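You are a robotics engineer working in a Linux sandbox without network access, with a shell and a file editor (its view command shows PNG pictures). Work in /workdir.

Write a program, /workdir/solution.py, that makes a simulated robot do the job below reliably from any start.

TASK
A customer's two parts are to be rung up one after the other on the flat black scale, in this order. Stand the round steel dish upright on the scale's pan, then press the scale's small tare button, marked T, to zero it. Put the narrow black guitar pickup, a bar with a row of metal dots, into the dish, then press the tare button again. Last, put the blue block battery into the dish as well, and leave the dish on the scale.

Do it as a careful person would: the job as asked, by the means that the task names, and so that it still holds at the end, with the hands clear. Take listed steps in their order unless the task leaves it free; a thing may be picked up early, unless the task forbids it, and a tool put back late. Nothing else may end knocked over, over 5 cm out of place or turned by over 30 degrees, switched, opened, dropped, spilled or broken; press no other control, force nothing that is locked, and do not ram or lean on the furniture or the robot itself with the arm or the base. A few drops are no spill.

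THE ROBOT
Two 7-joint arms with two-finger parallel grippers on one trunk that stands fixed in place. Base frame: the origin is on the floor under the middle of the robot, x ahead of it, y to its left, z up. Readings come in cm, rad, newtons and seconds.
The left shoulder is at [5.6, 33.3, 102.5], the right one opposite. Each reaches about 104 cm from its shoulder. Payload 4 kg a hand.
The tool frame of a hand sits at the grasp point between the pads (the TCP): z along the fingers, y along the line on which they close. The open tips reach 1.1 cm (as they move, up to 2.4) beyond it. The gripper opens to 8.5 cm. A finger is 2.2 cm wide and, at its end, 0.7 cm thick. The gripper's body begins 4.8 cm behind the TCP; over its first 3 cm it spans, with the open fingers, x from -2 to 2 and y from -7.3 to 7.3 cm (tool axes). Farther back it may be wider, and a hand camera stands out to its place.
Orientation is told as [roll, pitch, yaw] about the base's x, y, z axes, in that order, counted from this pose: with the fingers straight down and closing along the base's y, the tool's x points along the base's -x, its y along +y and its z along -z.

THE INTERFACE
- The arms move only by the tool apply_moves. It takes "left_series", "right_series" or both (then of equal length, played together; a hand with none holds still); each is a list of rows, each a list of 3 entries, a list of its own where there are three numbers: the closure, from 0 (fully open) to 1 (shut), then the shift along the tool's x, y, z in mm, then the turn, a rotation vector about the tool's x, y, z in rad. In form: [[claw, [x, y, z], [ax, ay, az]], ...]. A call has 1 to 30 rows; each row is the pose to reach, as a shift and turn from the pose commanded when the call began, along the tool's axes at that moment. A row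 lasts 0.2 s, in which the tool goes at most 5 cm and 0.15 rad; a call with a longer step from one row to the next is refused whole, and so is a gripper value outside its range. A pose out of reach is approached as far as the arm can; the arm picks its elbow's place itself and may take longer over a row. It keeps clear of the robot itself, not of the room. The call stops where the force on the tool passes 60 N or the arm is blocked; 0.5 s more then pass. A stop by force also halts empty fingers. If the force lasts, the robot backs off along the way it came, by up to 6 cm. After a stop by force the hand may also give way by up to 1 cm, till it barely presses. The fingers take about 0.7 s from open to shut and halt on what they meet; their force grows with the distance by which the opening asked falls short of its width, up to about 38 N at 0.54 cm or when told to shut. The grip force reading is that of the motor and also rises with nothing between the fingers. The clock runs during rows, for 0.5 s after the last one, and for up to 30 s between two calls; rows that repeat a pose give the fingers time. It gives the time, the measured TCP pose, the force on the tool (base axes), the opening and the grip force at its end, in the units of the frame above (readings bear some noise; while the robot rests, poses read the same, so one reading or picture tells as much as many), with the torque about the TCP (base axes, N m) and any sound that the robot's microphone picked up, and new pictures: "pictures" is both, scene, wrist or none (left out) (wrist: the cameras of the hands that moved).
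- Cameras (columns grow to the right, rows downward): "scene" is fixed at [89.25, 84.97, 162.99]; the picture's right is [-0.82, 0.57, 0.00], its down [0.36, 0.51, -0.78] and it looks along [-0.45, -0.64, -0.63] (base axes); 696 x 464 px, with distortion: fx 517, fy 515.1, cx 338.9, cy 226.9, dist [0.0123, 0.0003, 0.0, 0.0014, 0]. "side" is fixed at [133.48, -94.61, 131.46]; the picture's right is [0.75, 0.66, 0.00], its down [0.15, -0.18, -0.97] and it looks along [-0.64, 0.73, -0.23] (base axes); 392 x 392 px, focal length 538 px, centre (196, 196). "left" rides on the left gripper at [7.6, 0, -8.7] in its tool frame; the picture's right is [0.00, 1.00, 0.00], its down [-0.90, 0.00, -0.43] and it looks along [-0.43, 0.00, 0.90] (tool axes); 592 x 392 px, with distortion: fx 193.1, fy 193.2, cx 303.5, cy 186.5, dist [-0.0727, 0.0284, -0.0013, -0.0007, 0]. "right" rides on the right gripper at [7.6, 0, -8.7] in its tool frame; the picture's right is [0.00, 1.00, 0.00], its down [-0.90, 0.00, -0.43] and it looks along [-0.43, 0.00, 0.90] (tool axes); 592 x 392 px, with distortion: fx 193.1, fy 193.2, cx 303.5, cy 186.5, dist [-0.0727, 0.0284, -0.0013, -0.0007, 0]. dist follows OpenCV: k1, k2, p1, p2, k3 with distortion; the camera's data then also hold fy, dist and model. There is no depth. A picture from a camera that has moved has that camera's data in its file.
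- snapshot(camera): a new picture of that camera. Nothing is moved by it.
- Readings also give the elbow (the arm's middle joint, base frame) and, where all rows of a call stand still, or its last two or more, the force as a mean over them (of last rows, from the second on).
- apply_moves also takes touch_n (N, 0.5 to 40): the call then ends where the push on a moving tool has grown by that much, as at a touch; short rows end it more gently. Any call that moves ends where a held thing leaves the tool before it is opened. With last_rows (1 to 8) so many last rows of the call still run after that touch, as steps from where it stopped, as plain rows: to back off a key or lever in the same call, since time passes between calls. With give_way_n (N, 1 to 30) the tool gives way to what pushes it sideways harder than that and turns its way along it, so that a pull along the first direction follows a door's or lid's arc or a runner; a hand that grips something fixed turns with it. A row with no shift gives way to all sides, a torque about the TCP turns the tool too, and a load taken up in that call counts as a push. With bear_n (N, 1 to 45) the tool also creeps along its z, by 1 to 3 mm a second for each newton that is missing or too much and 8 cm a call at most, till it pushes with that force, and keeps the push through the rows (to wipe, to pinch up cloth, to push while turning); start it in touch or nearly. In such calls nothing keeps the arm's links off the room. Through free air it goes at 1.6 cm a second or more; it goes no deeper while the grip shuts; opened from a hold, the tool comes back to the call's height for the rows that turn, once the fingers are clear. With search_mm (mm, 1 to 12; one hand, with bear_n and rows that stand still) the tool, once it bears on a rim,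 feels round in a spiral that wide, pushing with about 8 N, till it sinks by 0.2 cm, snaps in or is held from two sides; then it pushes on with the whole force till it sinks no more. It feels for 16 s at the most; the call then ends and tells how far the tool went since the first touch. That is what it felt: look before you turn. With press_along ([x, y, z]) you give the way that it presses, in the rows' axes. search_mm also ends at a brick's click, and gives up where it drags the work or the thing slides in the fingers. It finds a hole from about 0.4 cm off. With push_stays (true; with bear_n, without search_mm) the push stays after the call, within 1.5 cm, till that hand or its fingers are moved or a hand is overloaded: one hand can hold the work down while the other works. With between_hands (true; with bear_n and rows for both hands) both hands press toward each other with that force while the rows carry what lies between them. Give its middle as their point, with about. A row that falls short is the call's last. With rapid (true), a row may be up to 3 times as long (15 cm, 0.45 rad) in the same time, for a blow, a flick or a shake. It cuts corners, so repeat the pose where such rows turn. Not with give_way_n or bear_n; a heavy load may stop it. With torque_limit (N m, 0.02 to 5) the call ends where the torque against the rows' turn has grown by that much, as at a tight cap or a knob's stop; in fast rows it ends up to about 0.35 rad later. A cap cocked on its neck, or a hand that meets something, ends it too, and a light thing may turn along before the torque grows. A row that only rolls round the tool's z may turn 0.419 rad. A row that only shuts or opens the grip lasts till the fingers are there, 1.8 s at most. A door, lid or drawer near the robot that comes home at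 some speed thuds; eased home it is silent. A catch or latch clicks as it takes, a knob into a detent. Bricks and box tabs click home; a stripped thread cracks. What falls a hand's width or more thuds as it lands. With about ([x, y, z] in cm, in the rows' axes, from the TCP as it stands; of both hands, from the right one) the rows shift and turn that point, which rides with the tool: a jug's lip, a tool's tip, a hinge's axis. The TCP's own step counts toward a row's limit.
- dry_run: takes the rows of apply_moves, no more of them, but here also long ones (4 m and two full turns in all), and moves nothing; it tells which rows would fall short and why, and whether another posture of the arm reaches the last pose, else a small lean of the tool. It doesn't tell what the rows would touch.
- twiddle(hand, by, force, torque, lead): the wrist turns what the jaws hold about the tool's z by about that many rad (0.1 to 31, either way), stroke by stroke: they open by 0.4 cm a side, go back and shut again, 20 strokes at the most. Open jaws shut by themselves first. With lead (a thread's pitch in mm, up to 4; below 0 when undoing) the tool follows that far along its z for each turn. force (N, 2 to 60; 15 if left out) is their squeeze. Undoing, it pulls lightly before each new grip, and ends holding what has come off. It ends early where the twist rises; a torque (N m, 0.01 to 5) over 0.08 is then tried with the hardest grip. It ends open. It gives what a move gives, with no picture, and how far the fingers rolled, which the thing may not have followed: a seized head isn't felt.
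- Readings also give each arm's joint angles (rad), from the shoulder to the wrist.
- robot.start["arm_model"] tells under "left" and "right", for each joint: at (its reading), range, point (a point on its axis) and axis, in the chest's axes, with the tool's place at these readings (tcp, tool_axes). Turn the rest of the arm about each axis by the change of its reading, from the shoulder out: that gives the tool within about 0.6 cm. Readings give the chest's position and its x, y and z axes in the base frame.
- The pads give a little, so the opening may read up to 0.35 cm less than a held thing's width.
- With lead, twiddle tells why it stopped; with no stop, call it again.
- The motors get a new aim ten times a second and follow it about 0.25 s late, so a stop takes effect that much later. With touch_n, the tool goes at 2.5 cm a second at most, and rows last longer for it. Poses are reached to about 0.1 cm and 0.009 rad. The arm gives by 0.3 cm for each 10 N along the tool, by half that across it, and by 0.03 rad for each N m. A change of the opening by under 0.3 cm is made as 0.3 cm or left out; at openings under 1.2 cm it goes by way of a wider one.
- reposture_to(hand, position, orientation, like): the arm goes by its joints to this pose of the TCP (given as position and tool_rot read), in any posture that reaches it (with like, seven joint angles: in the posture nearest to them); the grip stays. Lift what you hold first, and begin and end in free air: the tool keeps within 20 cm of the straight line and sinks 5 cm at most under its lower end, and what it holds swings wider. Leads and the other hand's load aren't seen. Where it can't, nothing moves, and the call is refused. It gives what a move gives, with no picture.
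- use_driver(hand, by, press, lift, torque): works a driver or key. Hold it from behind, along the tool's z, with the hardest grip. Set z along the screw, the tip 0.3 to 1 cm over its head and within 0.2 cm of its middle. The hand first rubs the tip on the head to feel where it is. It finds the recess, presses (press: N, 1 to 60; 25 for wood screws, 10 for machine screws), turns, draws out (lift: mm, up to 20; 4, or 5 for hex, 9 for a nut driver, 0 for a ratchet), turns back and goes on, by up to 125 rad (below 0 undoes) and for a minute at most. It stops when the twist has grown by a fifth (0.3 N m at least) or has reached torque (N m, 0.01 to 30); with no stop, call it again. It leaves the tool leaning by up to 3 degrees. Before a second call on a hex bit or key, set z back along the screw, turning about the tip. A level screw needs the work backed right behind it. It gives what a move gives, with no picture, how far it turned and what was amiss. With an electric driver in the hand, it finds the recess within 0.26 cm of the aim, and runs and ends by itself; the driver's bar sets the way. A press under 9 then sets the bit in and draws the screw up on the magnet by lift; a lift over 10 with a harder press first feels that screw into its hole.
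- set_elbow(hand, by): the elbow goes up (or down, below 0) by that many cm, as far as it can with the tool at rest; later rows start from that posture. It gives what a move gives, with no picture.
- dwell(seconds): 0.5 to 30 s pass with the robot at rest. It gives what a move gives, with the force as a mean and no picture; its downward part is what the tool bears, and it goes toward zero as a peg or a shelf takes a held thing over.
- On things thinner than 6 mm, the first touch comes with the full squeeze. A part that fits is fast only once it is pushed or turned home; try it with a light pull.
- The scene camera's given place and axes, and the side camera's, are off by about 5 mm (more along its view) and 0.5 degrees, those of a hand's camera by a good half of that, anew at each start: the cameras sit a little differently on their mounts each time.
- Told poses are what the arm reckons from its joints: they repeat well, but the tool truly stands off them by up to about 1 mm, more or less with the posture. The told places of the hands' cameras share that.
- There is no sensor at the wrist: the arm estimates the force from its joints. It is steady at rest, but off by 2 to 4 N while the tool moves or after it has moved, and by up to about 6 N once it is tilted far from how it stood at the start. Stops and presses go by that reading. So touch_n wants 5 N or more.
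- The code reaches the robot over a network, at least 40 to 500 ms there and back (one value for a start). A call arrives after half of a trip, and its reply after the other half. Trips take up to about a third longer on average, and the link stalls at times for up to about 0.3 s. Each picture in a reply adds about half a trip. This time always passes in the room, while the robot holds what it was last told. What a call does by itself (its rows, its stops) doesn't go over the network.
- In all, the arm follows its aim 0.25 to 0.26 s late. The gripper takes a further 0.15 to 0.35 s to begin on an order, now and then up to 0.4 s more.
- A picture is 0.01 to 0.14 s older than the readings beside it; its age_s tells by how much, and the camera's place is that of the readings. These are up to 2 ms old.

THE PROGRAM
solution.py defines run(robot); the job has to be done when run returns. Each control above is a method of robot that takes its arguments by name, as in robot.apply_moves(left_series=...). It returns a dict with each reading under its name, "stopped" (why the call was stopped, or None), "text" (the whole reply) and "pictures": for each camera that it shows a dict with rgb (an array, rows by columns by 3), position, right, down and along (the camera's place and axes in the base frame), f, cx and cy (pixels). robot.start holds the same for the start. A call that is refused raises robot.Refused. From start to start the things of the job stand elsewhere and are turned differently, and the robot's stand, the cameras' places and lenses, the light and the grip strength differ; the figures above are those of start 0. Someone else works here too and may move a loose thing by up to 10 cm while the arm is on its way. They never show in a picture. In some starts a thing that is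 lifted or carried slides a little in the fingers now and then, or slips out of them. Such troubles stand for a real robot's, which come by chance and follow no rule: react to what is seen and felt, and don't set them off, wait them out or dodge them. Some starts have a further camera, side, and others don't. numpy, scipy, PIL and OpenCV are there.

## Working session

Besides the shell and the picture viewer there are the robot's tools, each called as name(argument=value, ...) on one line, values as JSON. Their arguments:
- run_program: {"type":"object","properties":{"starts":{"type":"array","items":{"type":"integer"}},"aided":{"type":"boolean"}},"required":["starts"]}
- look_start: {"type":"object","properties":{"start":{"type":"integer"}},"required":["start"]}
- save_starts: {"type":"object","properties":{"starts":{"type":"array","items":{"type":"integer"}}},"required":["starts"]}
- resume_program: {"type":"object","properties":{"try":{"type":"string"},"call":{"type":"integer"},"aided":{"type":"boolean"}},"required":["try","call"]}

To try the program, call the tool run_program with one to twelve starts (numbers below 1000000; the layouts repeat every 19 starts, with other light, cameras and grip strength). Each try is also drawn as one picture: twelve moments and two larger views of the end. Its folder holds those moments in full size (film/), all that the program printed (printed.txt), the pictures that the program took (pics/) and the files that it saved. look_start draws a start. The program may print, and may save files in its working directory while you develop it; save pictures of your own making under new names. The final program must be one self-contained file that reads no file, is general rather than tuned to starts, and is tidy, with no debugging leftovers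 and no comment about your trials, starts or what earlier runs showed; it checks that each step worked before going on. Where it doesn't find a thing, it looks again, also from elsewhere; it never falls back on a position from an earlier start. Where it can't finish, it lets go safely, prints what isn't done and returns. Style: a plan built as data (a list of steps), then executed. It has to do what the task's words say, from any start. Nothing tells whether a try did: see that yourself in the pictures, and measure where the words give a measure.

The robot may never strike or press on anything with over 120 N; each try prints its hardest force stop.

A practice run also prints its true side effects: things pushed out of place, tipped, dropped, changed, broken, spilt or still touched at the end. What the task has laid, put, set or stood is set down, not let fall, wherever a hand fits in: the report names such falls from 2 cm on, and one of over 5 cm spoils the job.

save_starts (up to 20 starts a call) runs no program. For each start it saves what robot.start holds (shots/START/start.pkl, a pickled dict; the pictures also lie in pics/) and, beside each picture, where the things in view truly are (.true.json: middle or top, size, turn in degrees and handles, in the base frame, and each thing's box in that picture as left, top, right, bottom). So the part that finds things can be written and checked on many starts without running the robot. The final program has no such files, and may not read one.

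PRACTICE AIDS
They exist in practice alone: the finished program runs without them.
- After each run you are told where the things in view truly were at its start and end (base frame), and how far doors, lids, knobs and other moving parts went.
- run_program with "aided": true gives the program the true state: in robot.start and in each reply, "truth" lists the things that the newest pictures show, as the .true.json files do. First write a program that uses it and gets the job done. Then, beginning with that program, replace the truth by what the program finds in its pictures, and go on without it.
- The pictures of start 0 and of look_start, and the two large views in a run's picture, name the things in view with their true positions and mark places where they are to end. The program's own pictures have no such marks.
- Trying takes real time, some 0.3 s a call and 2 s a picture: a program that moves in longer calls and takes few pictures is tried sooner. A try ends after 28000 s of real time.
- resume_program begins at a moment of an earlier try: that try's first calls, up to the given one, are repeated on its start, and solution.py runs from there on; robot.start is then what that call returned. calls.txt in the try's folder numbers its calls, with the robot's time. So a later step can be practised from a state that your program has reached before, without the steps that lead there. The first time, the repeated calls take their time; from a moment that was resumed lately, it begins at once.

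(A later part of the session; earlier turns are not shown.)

View /workdir/view/seq_7004.png

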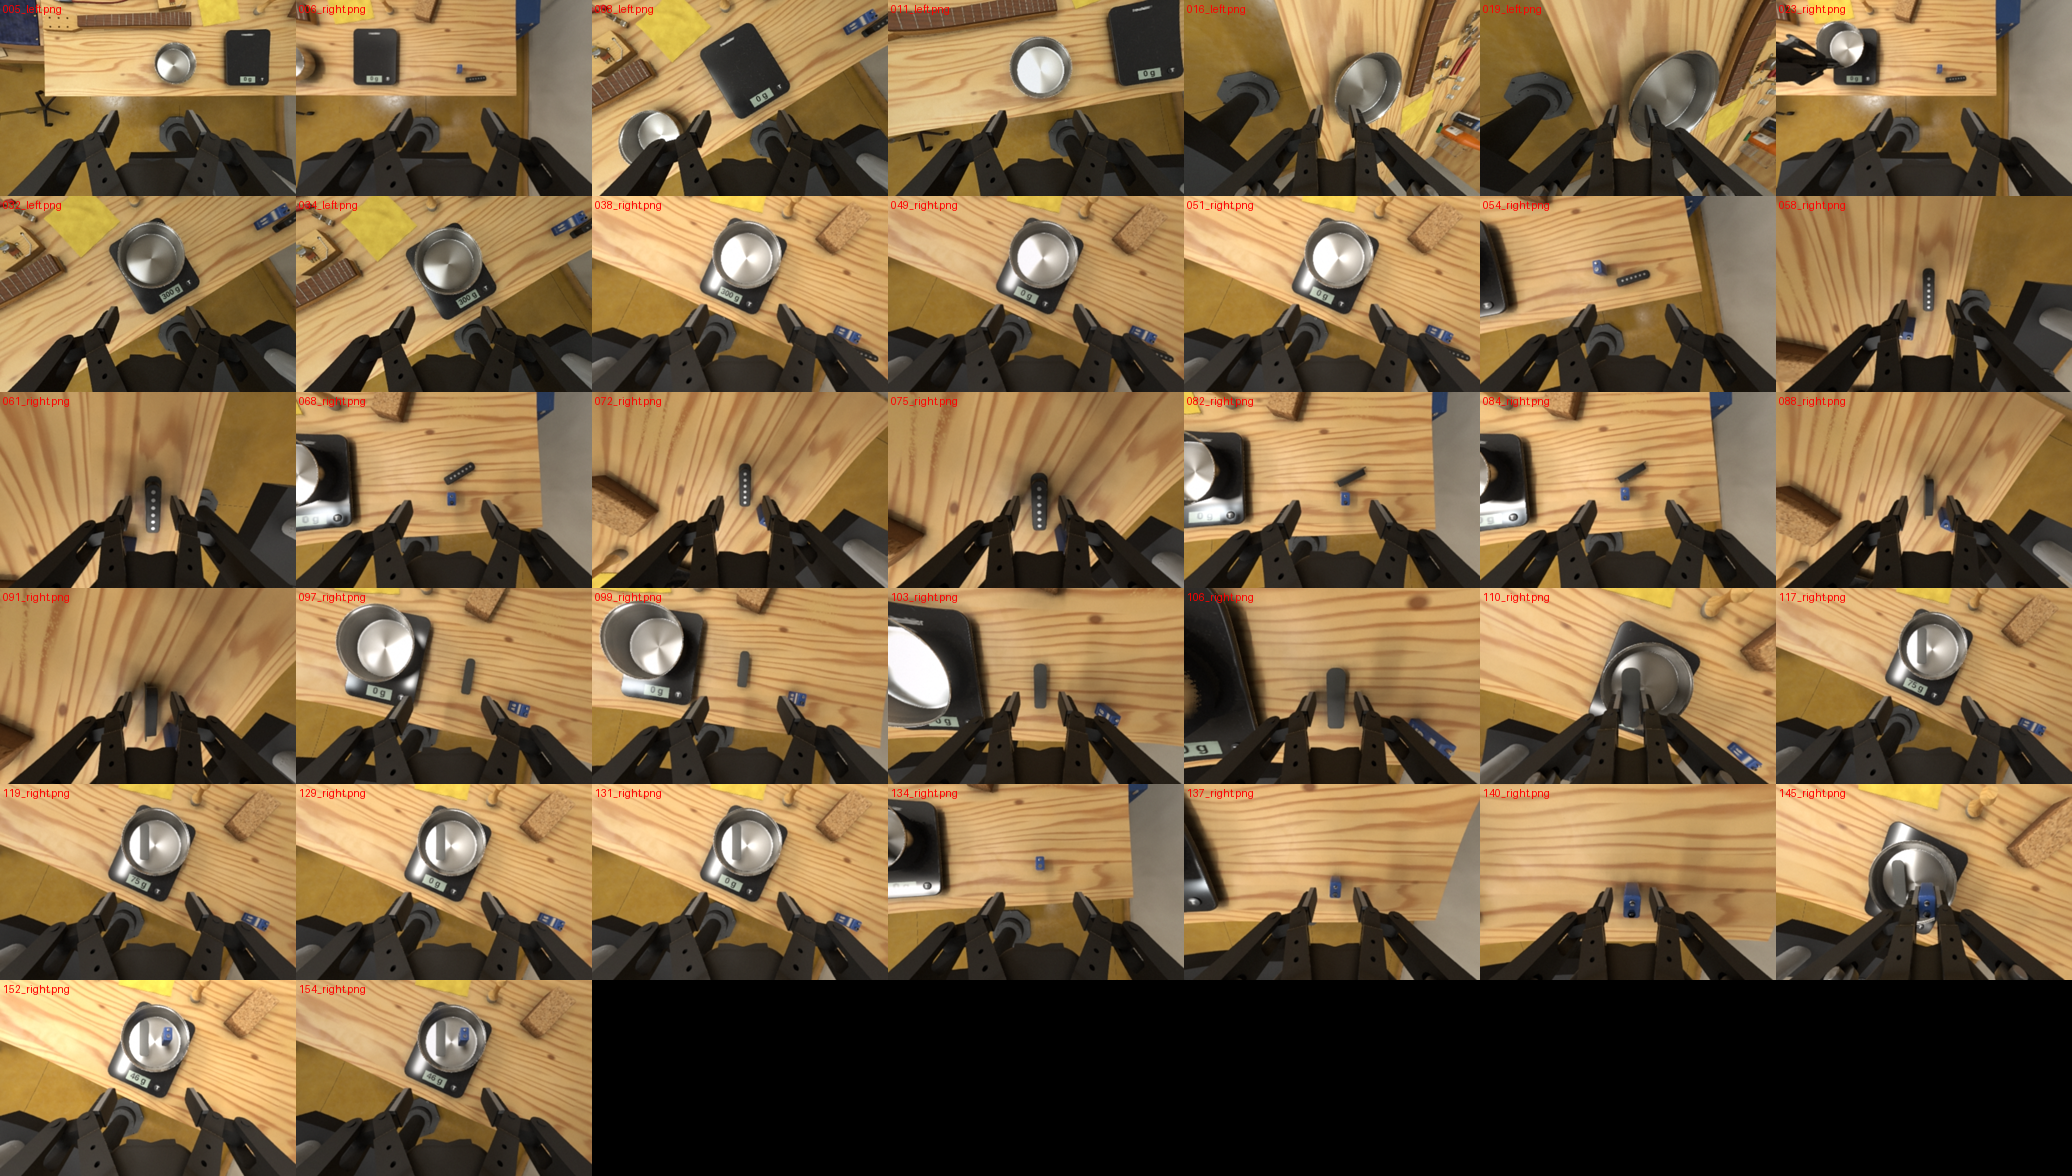

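View /workdir/view/seq_7005.png

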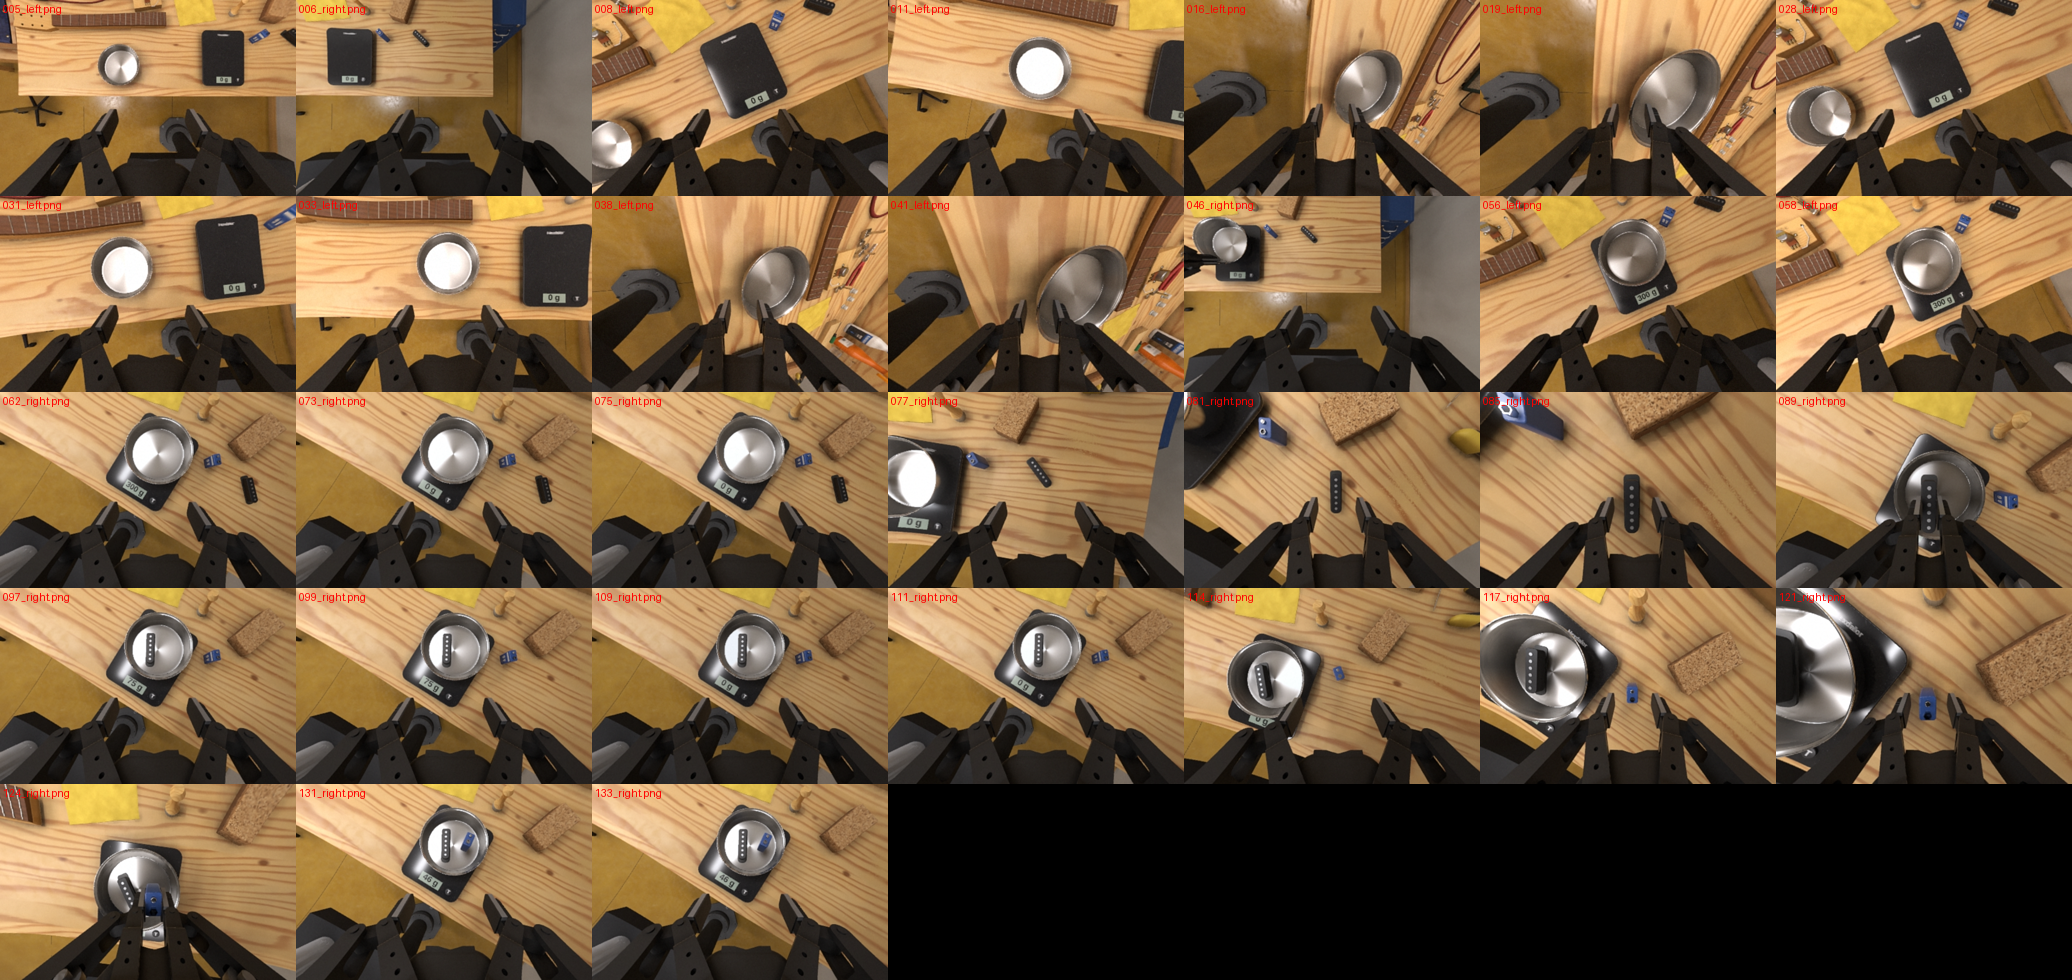

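View /workdir/view/seq_7010.png

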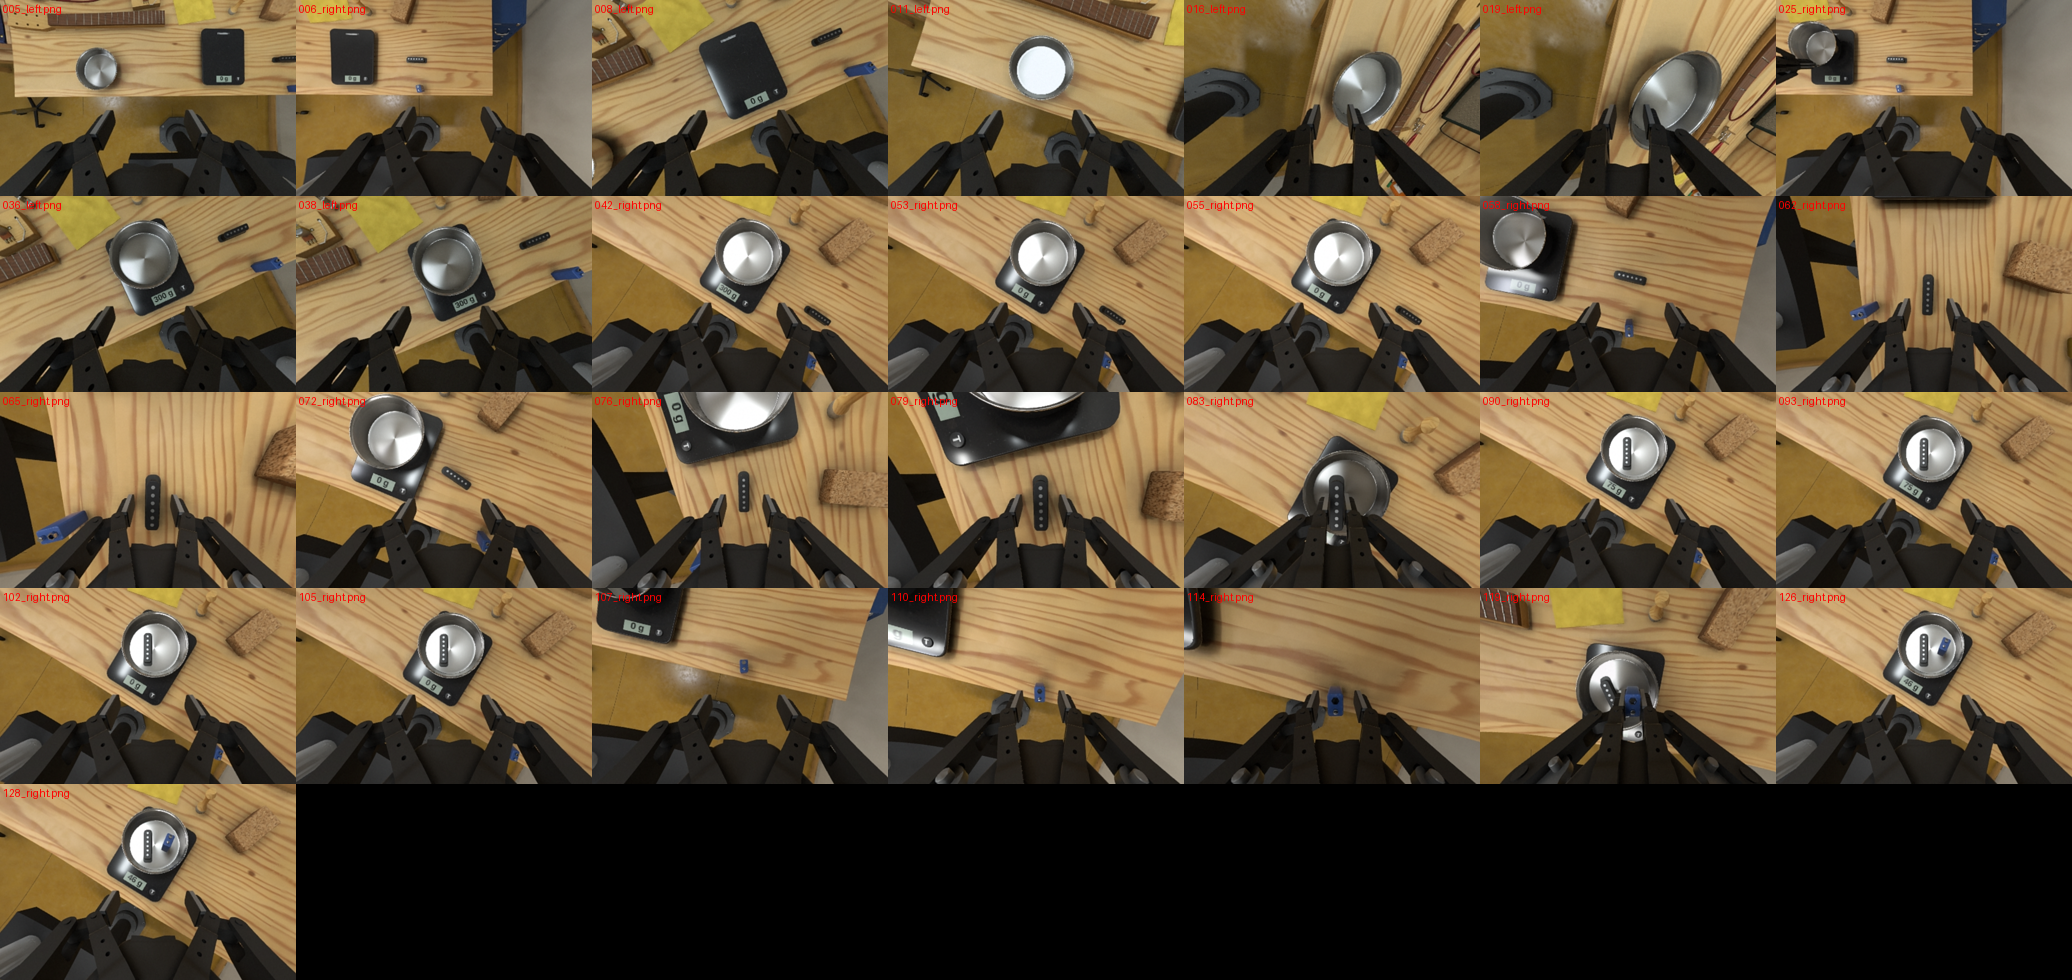

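View /workdir/view/seq_7012.png

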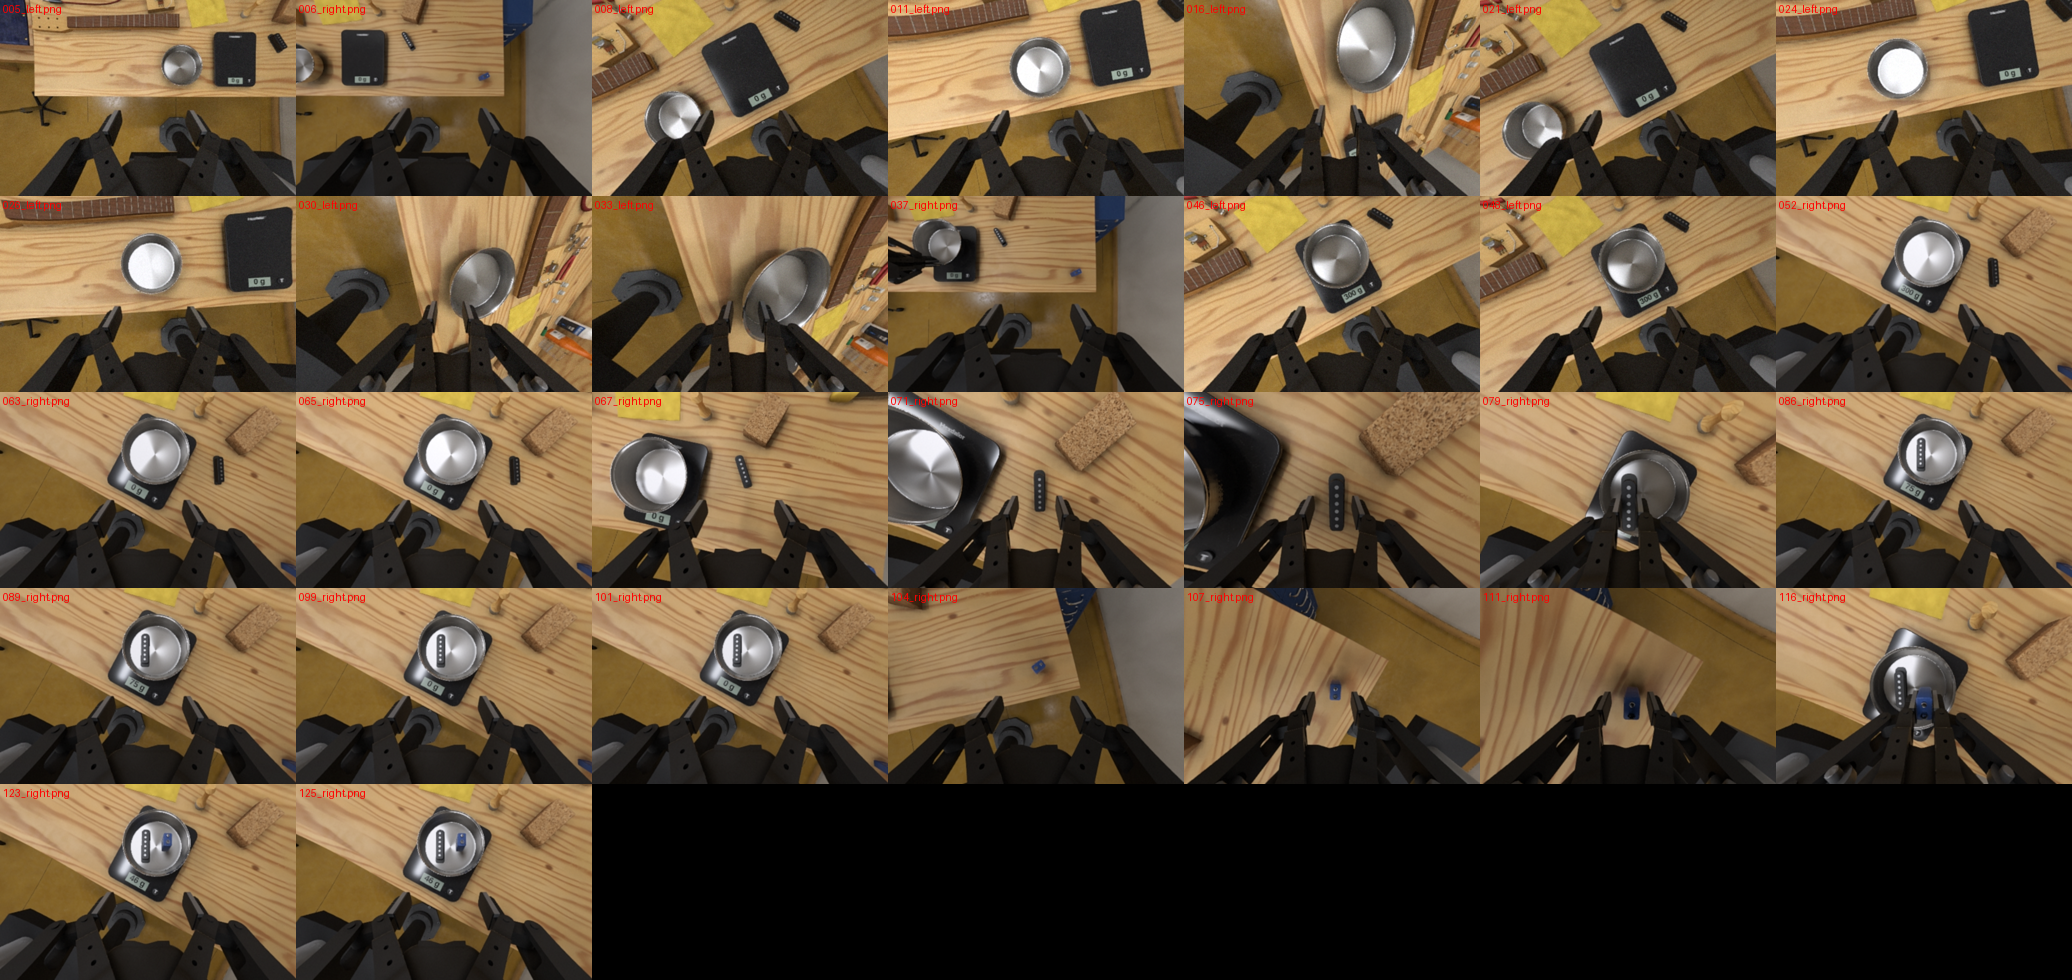

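View /workdir/view/seq_7013.png

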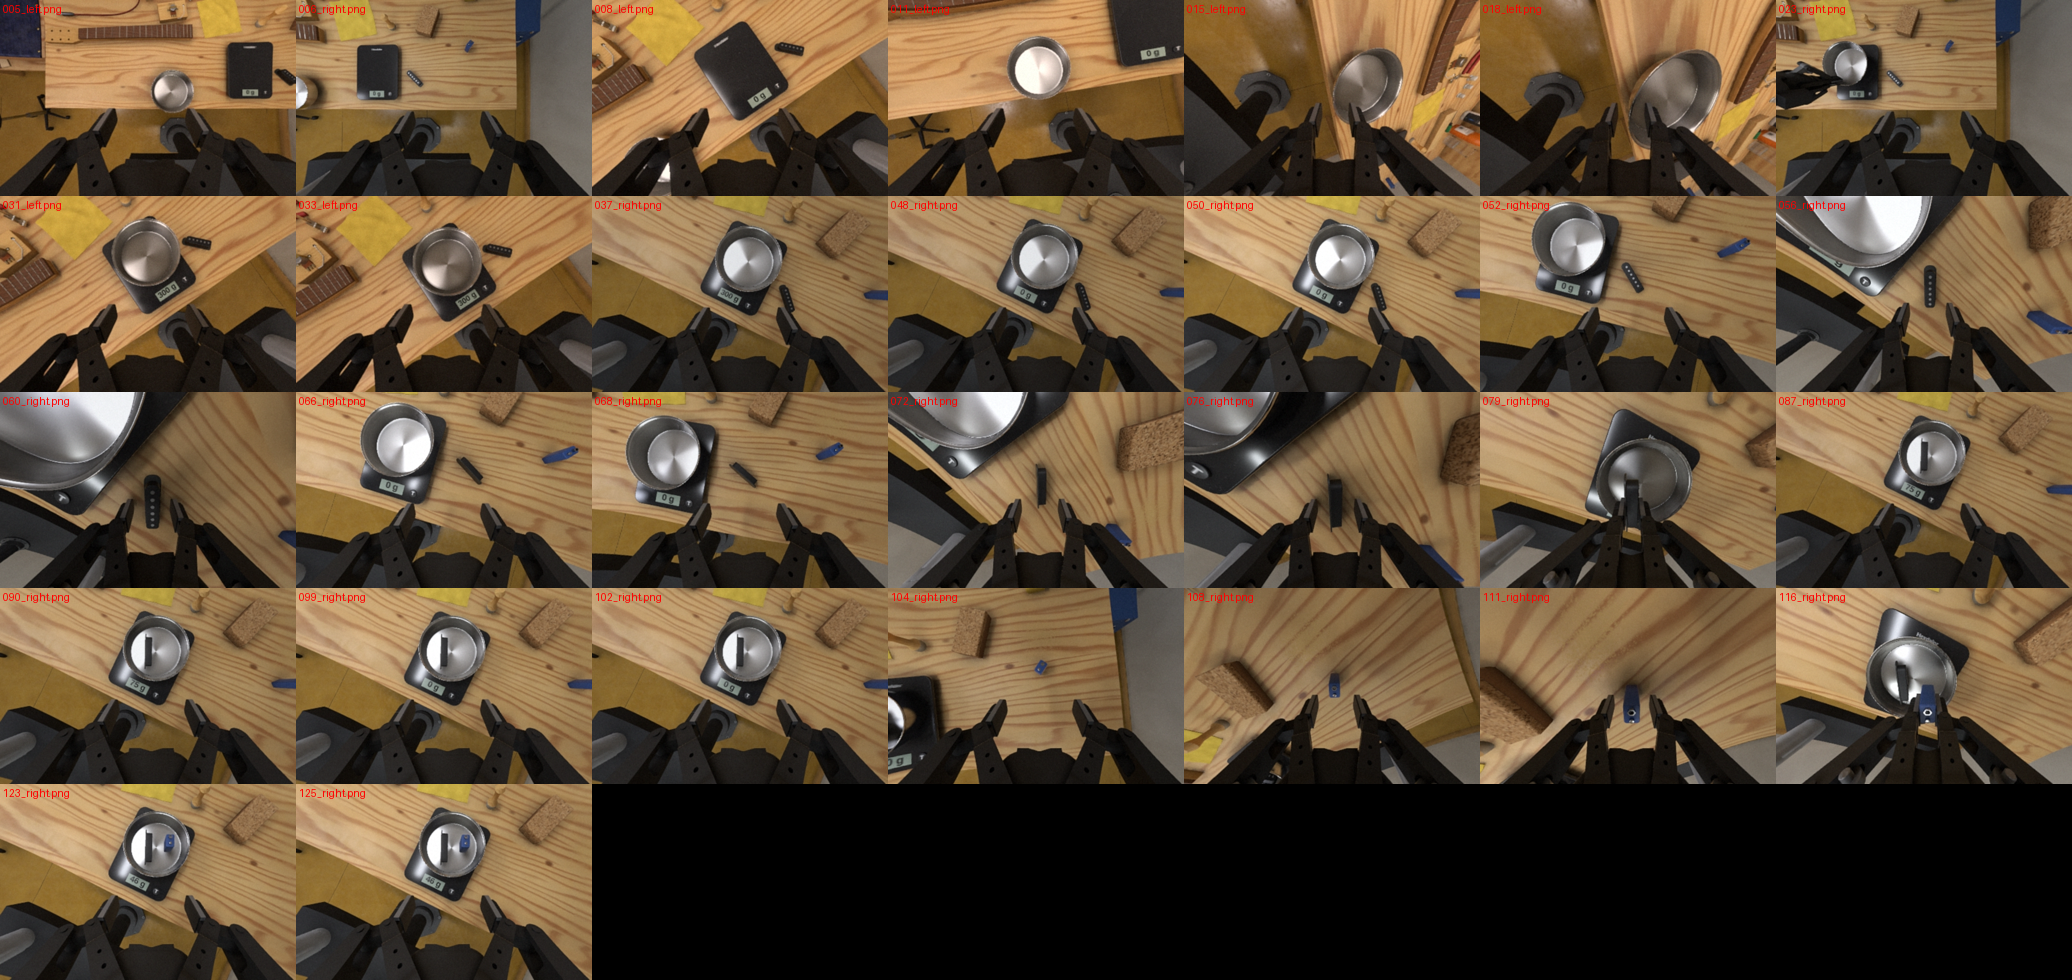

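View /workdir/view/seq_7020.png

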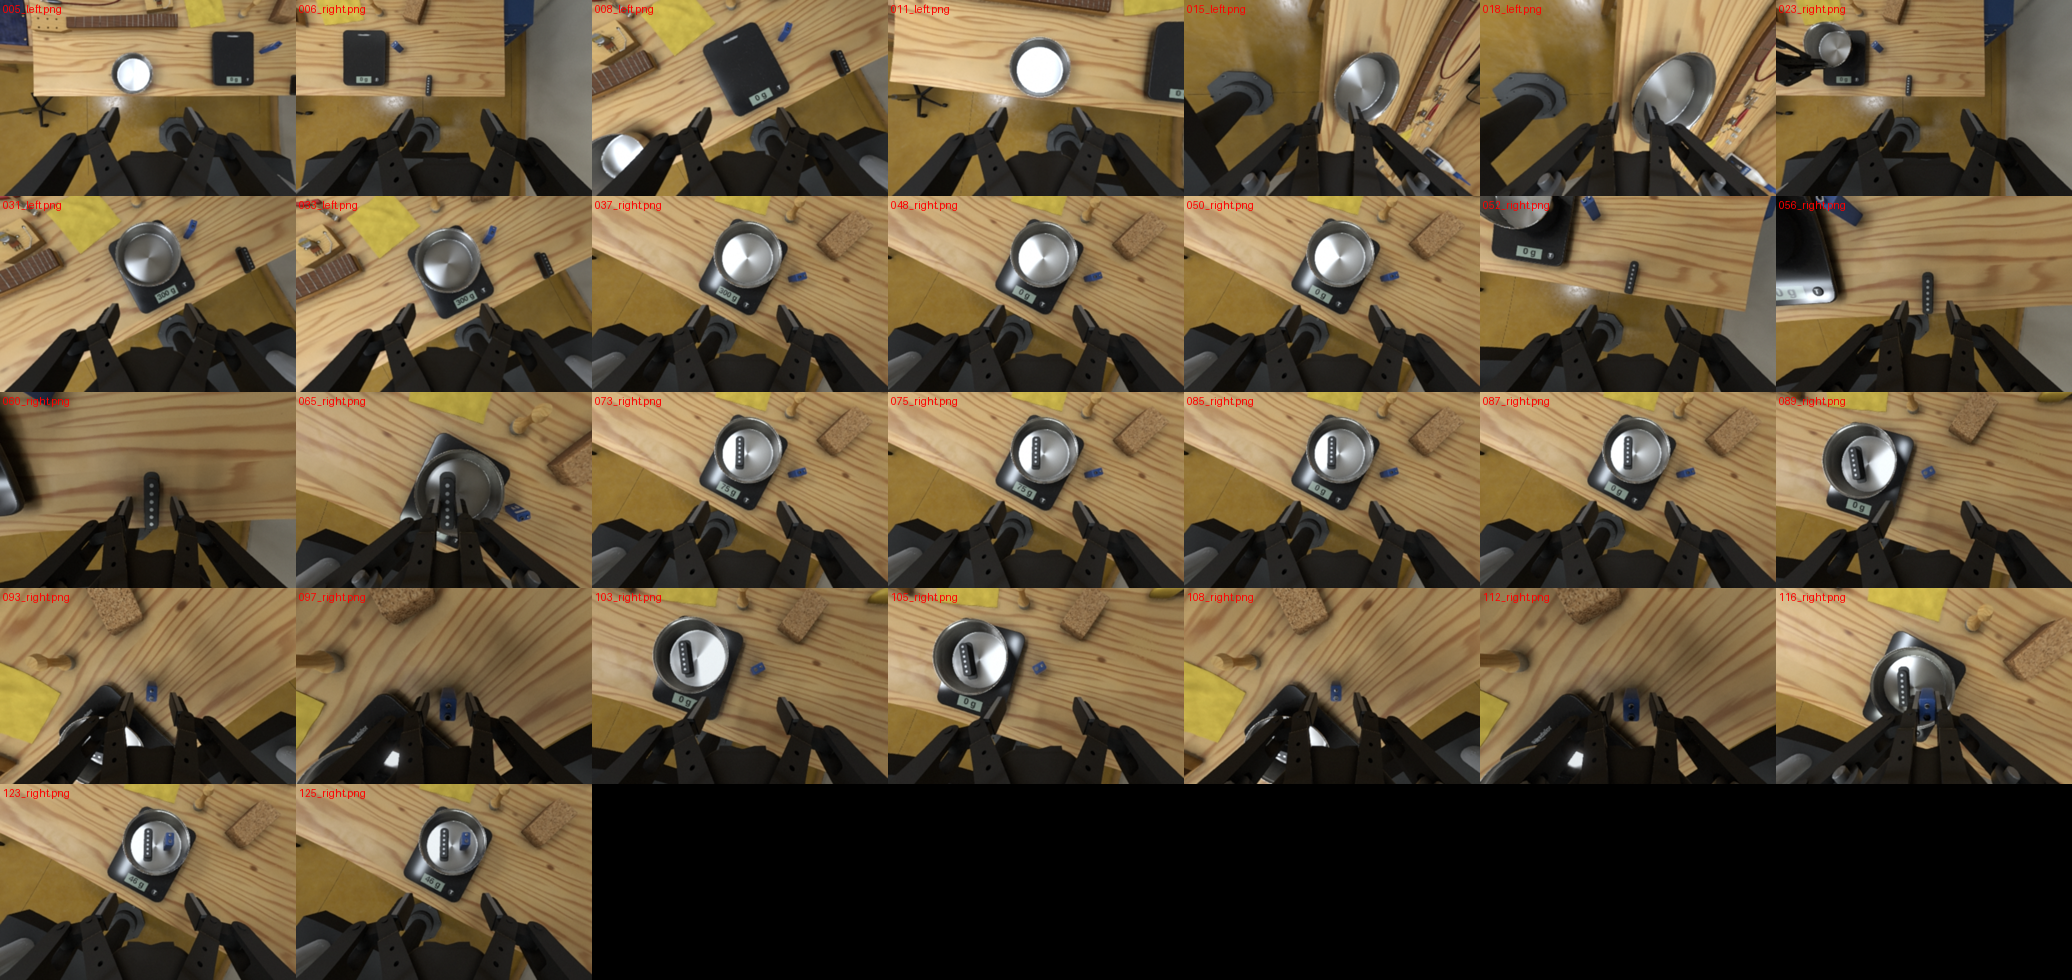

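View /workdir/view/seq_7021.png

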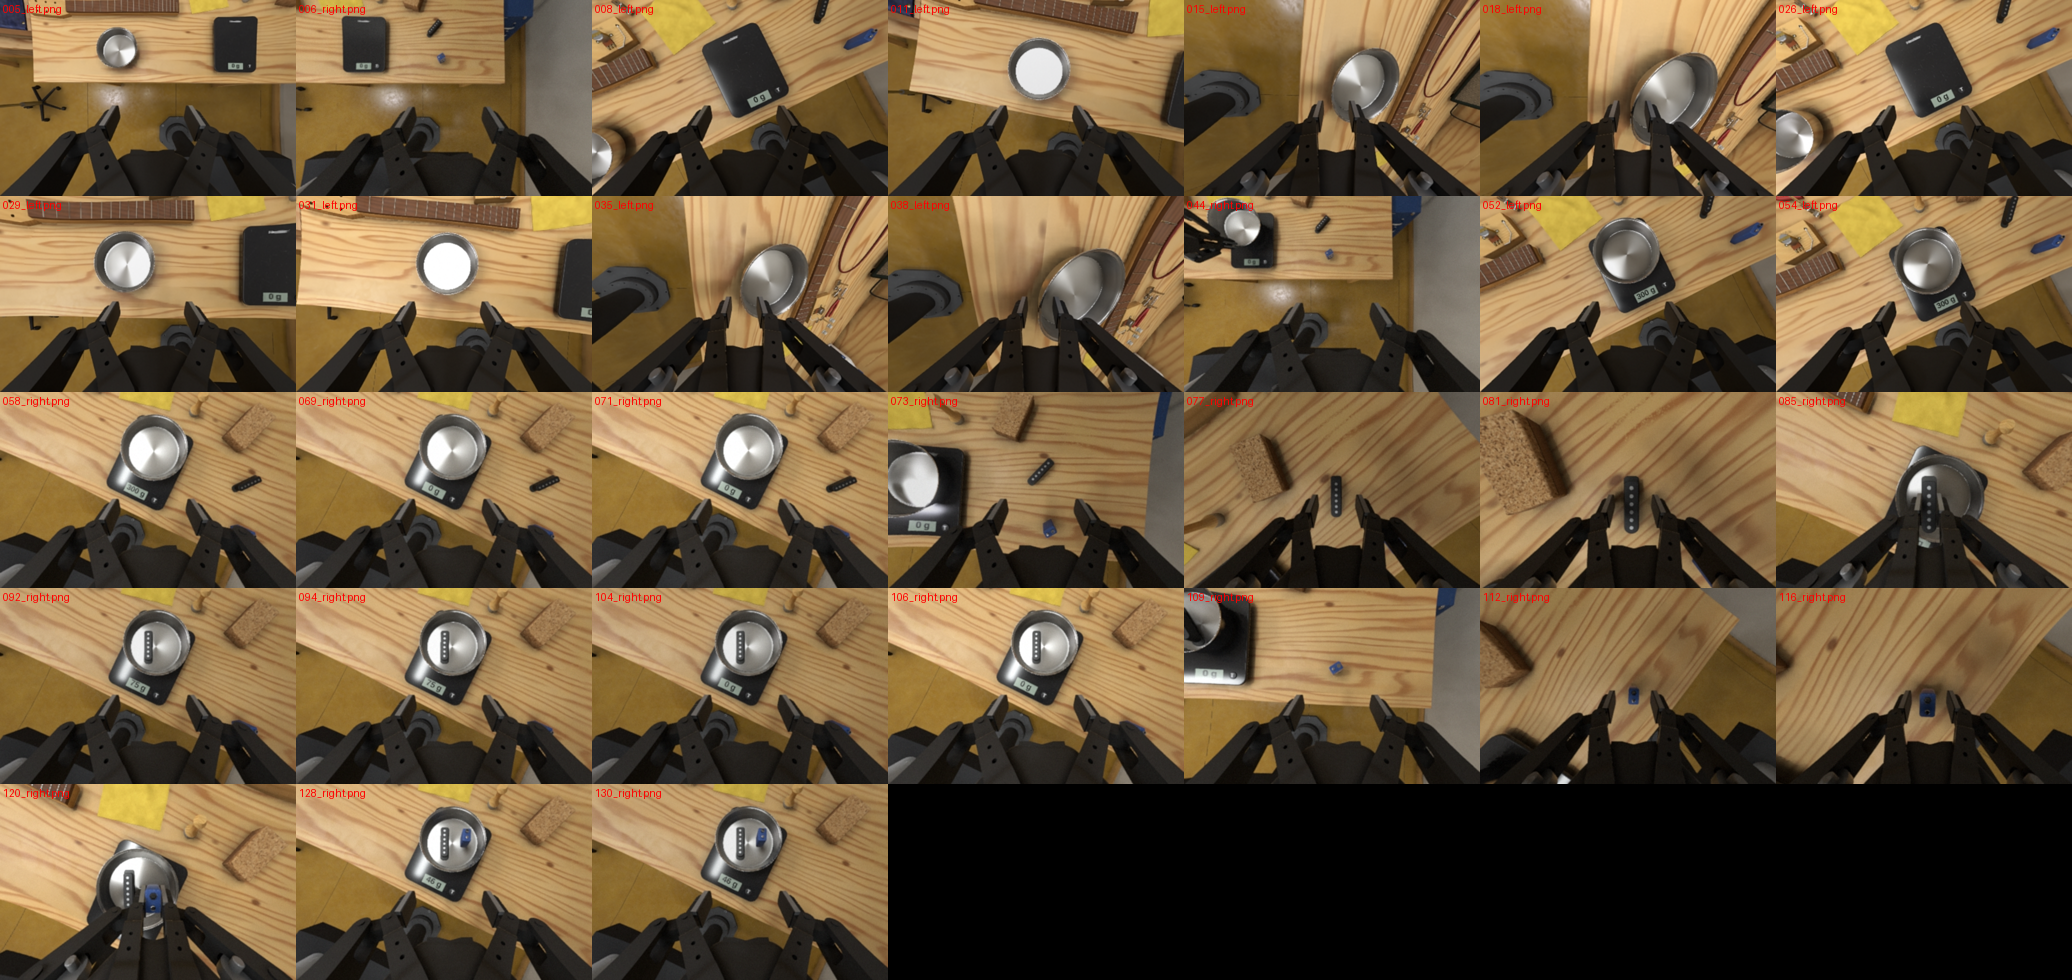

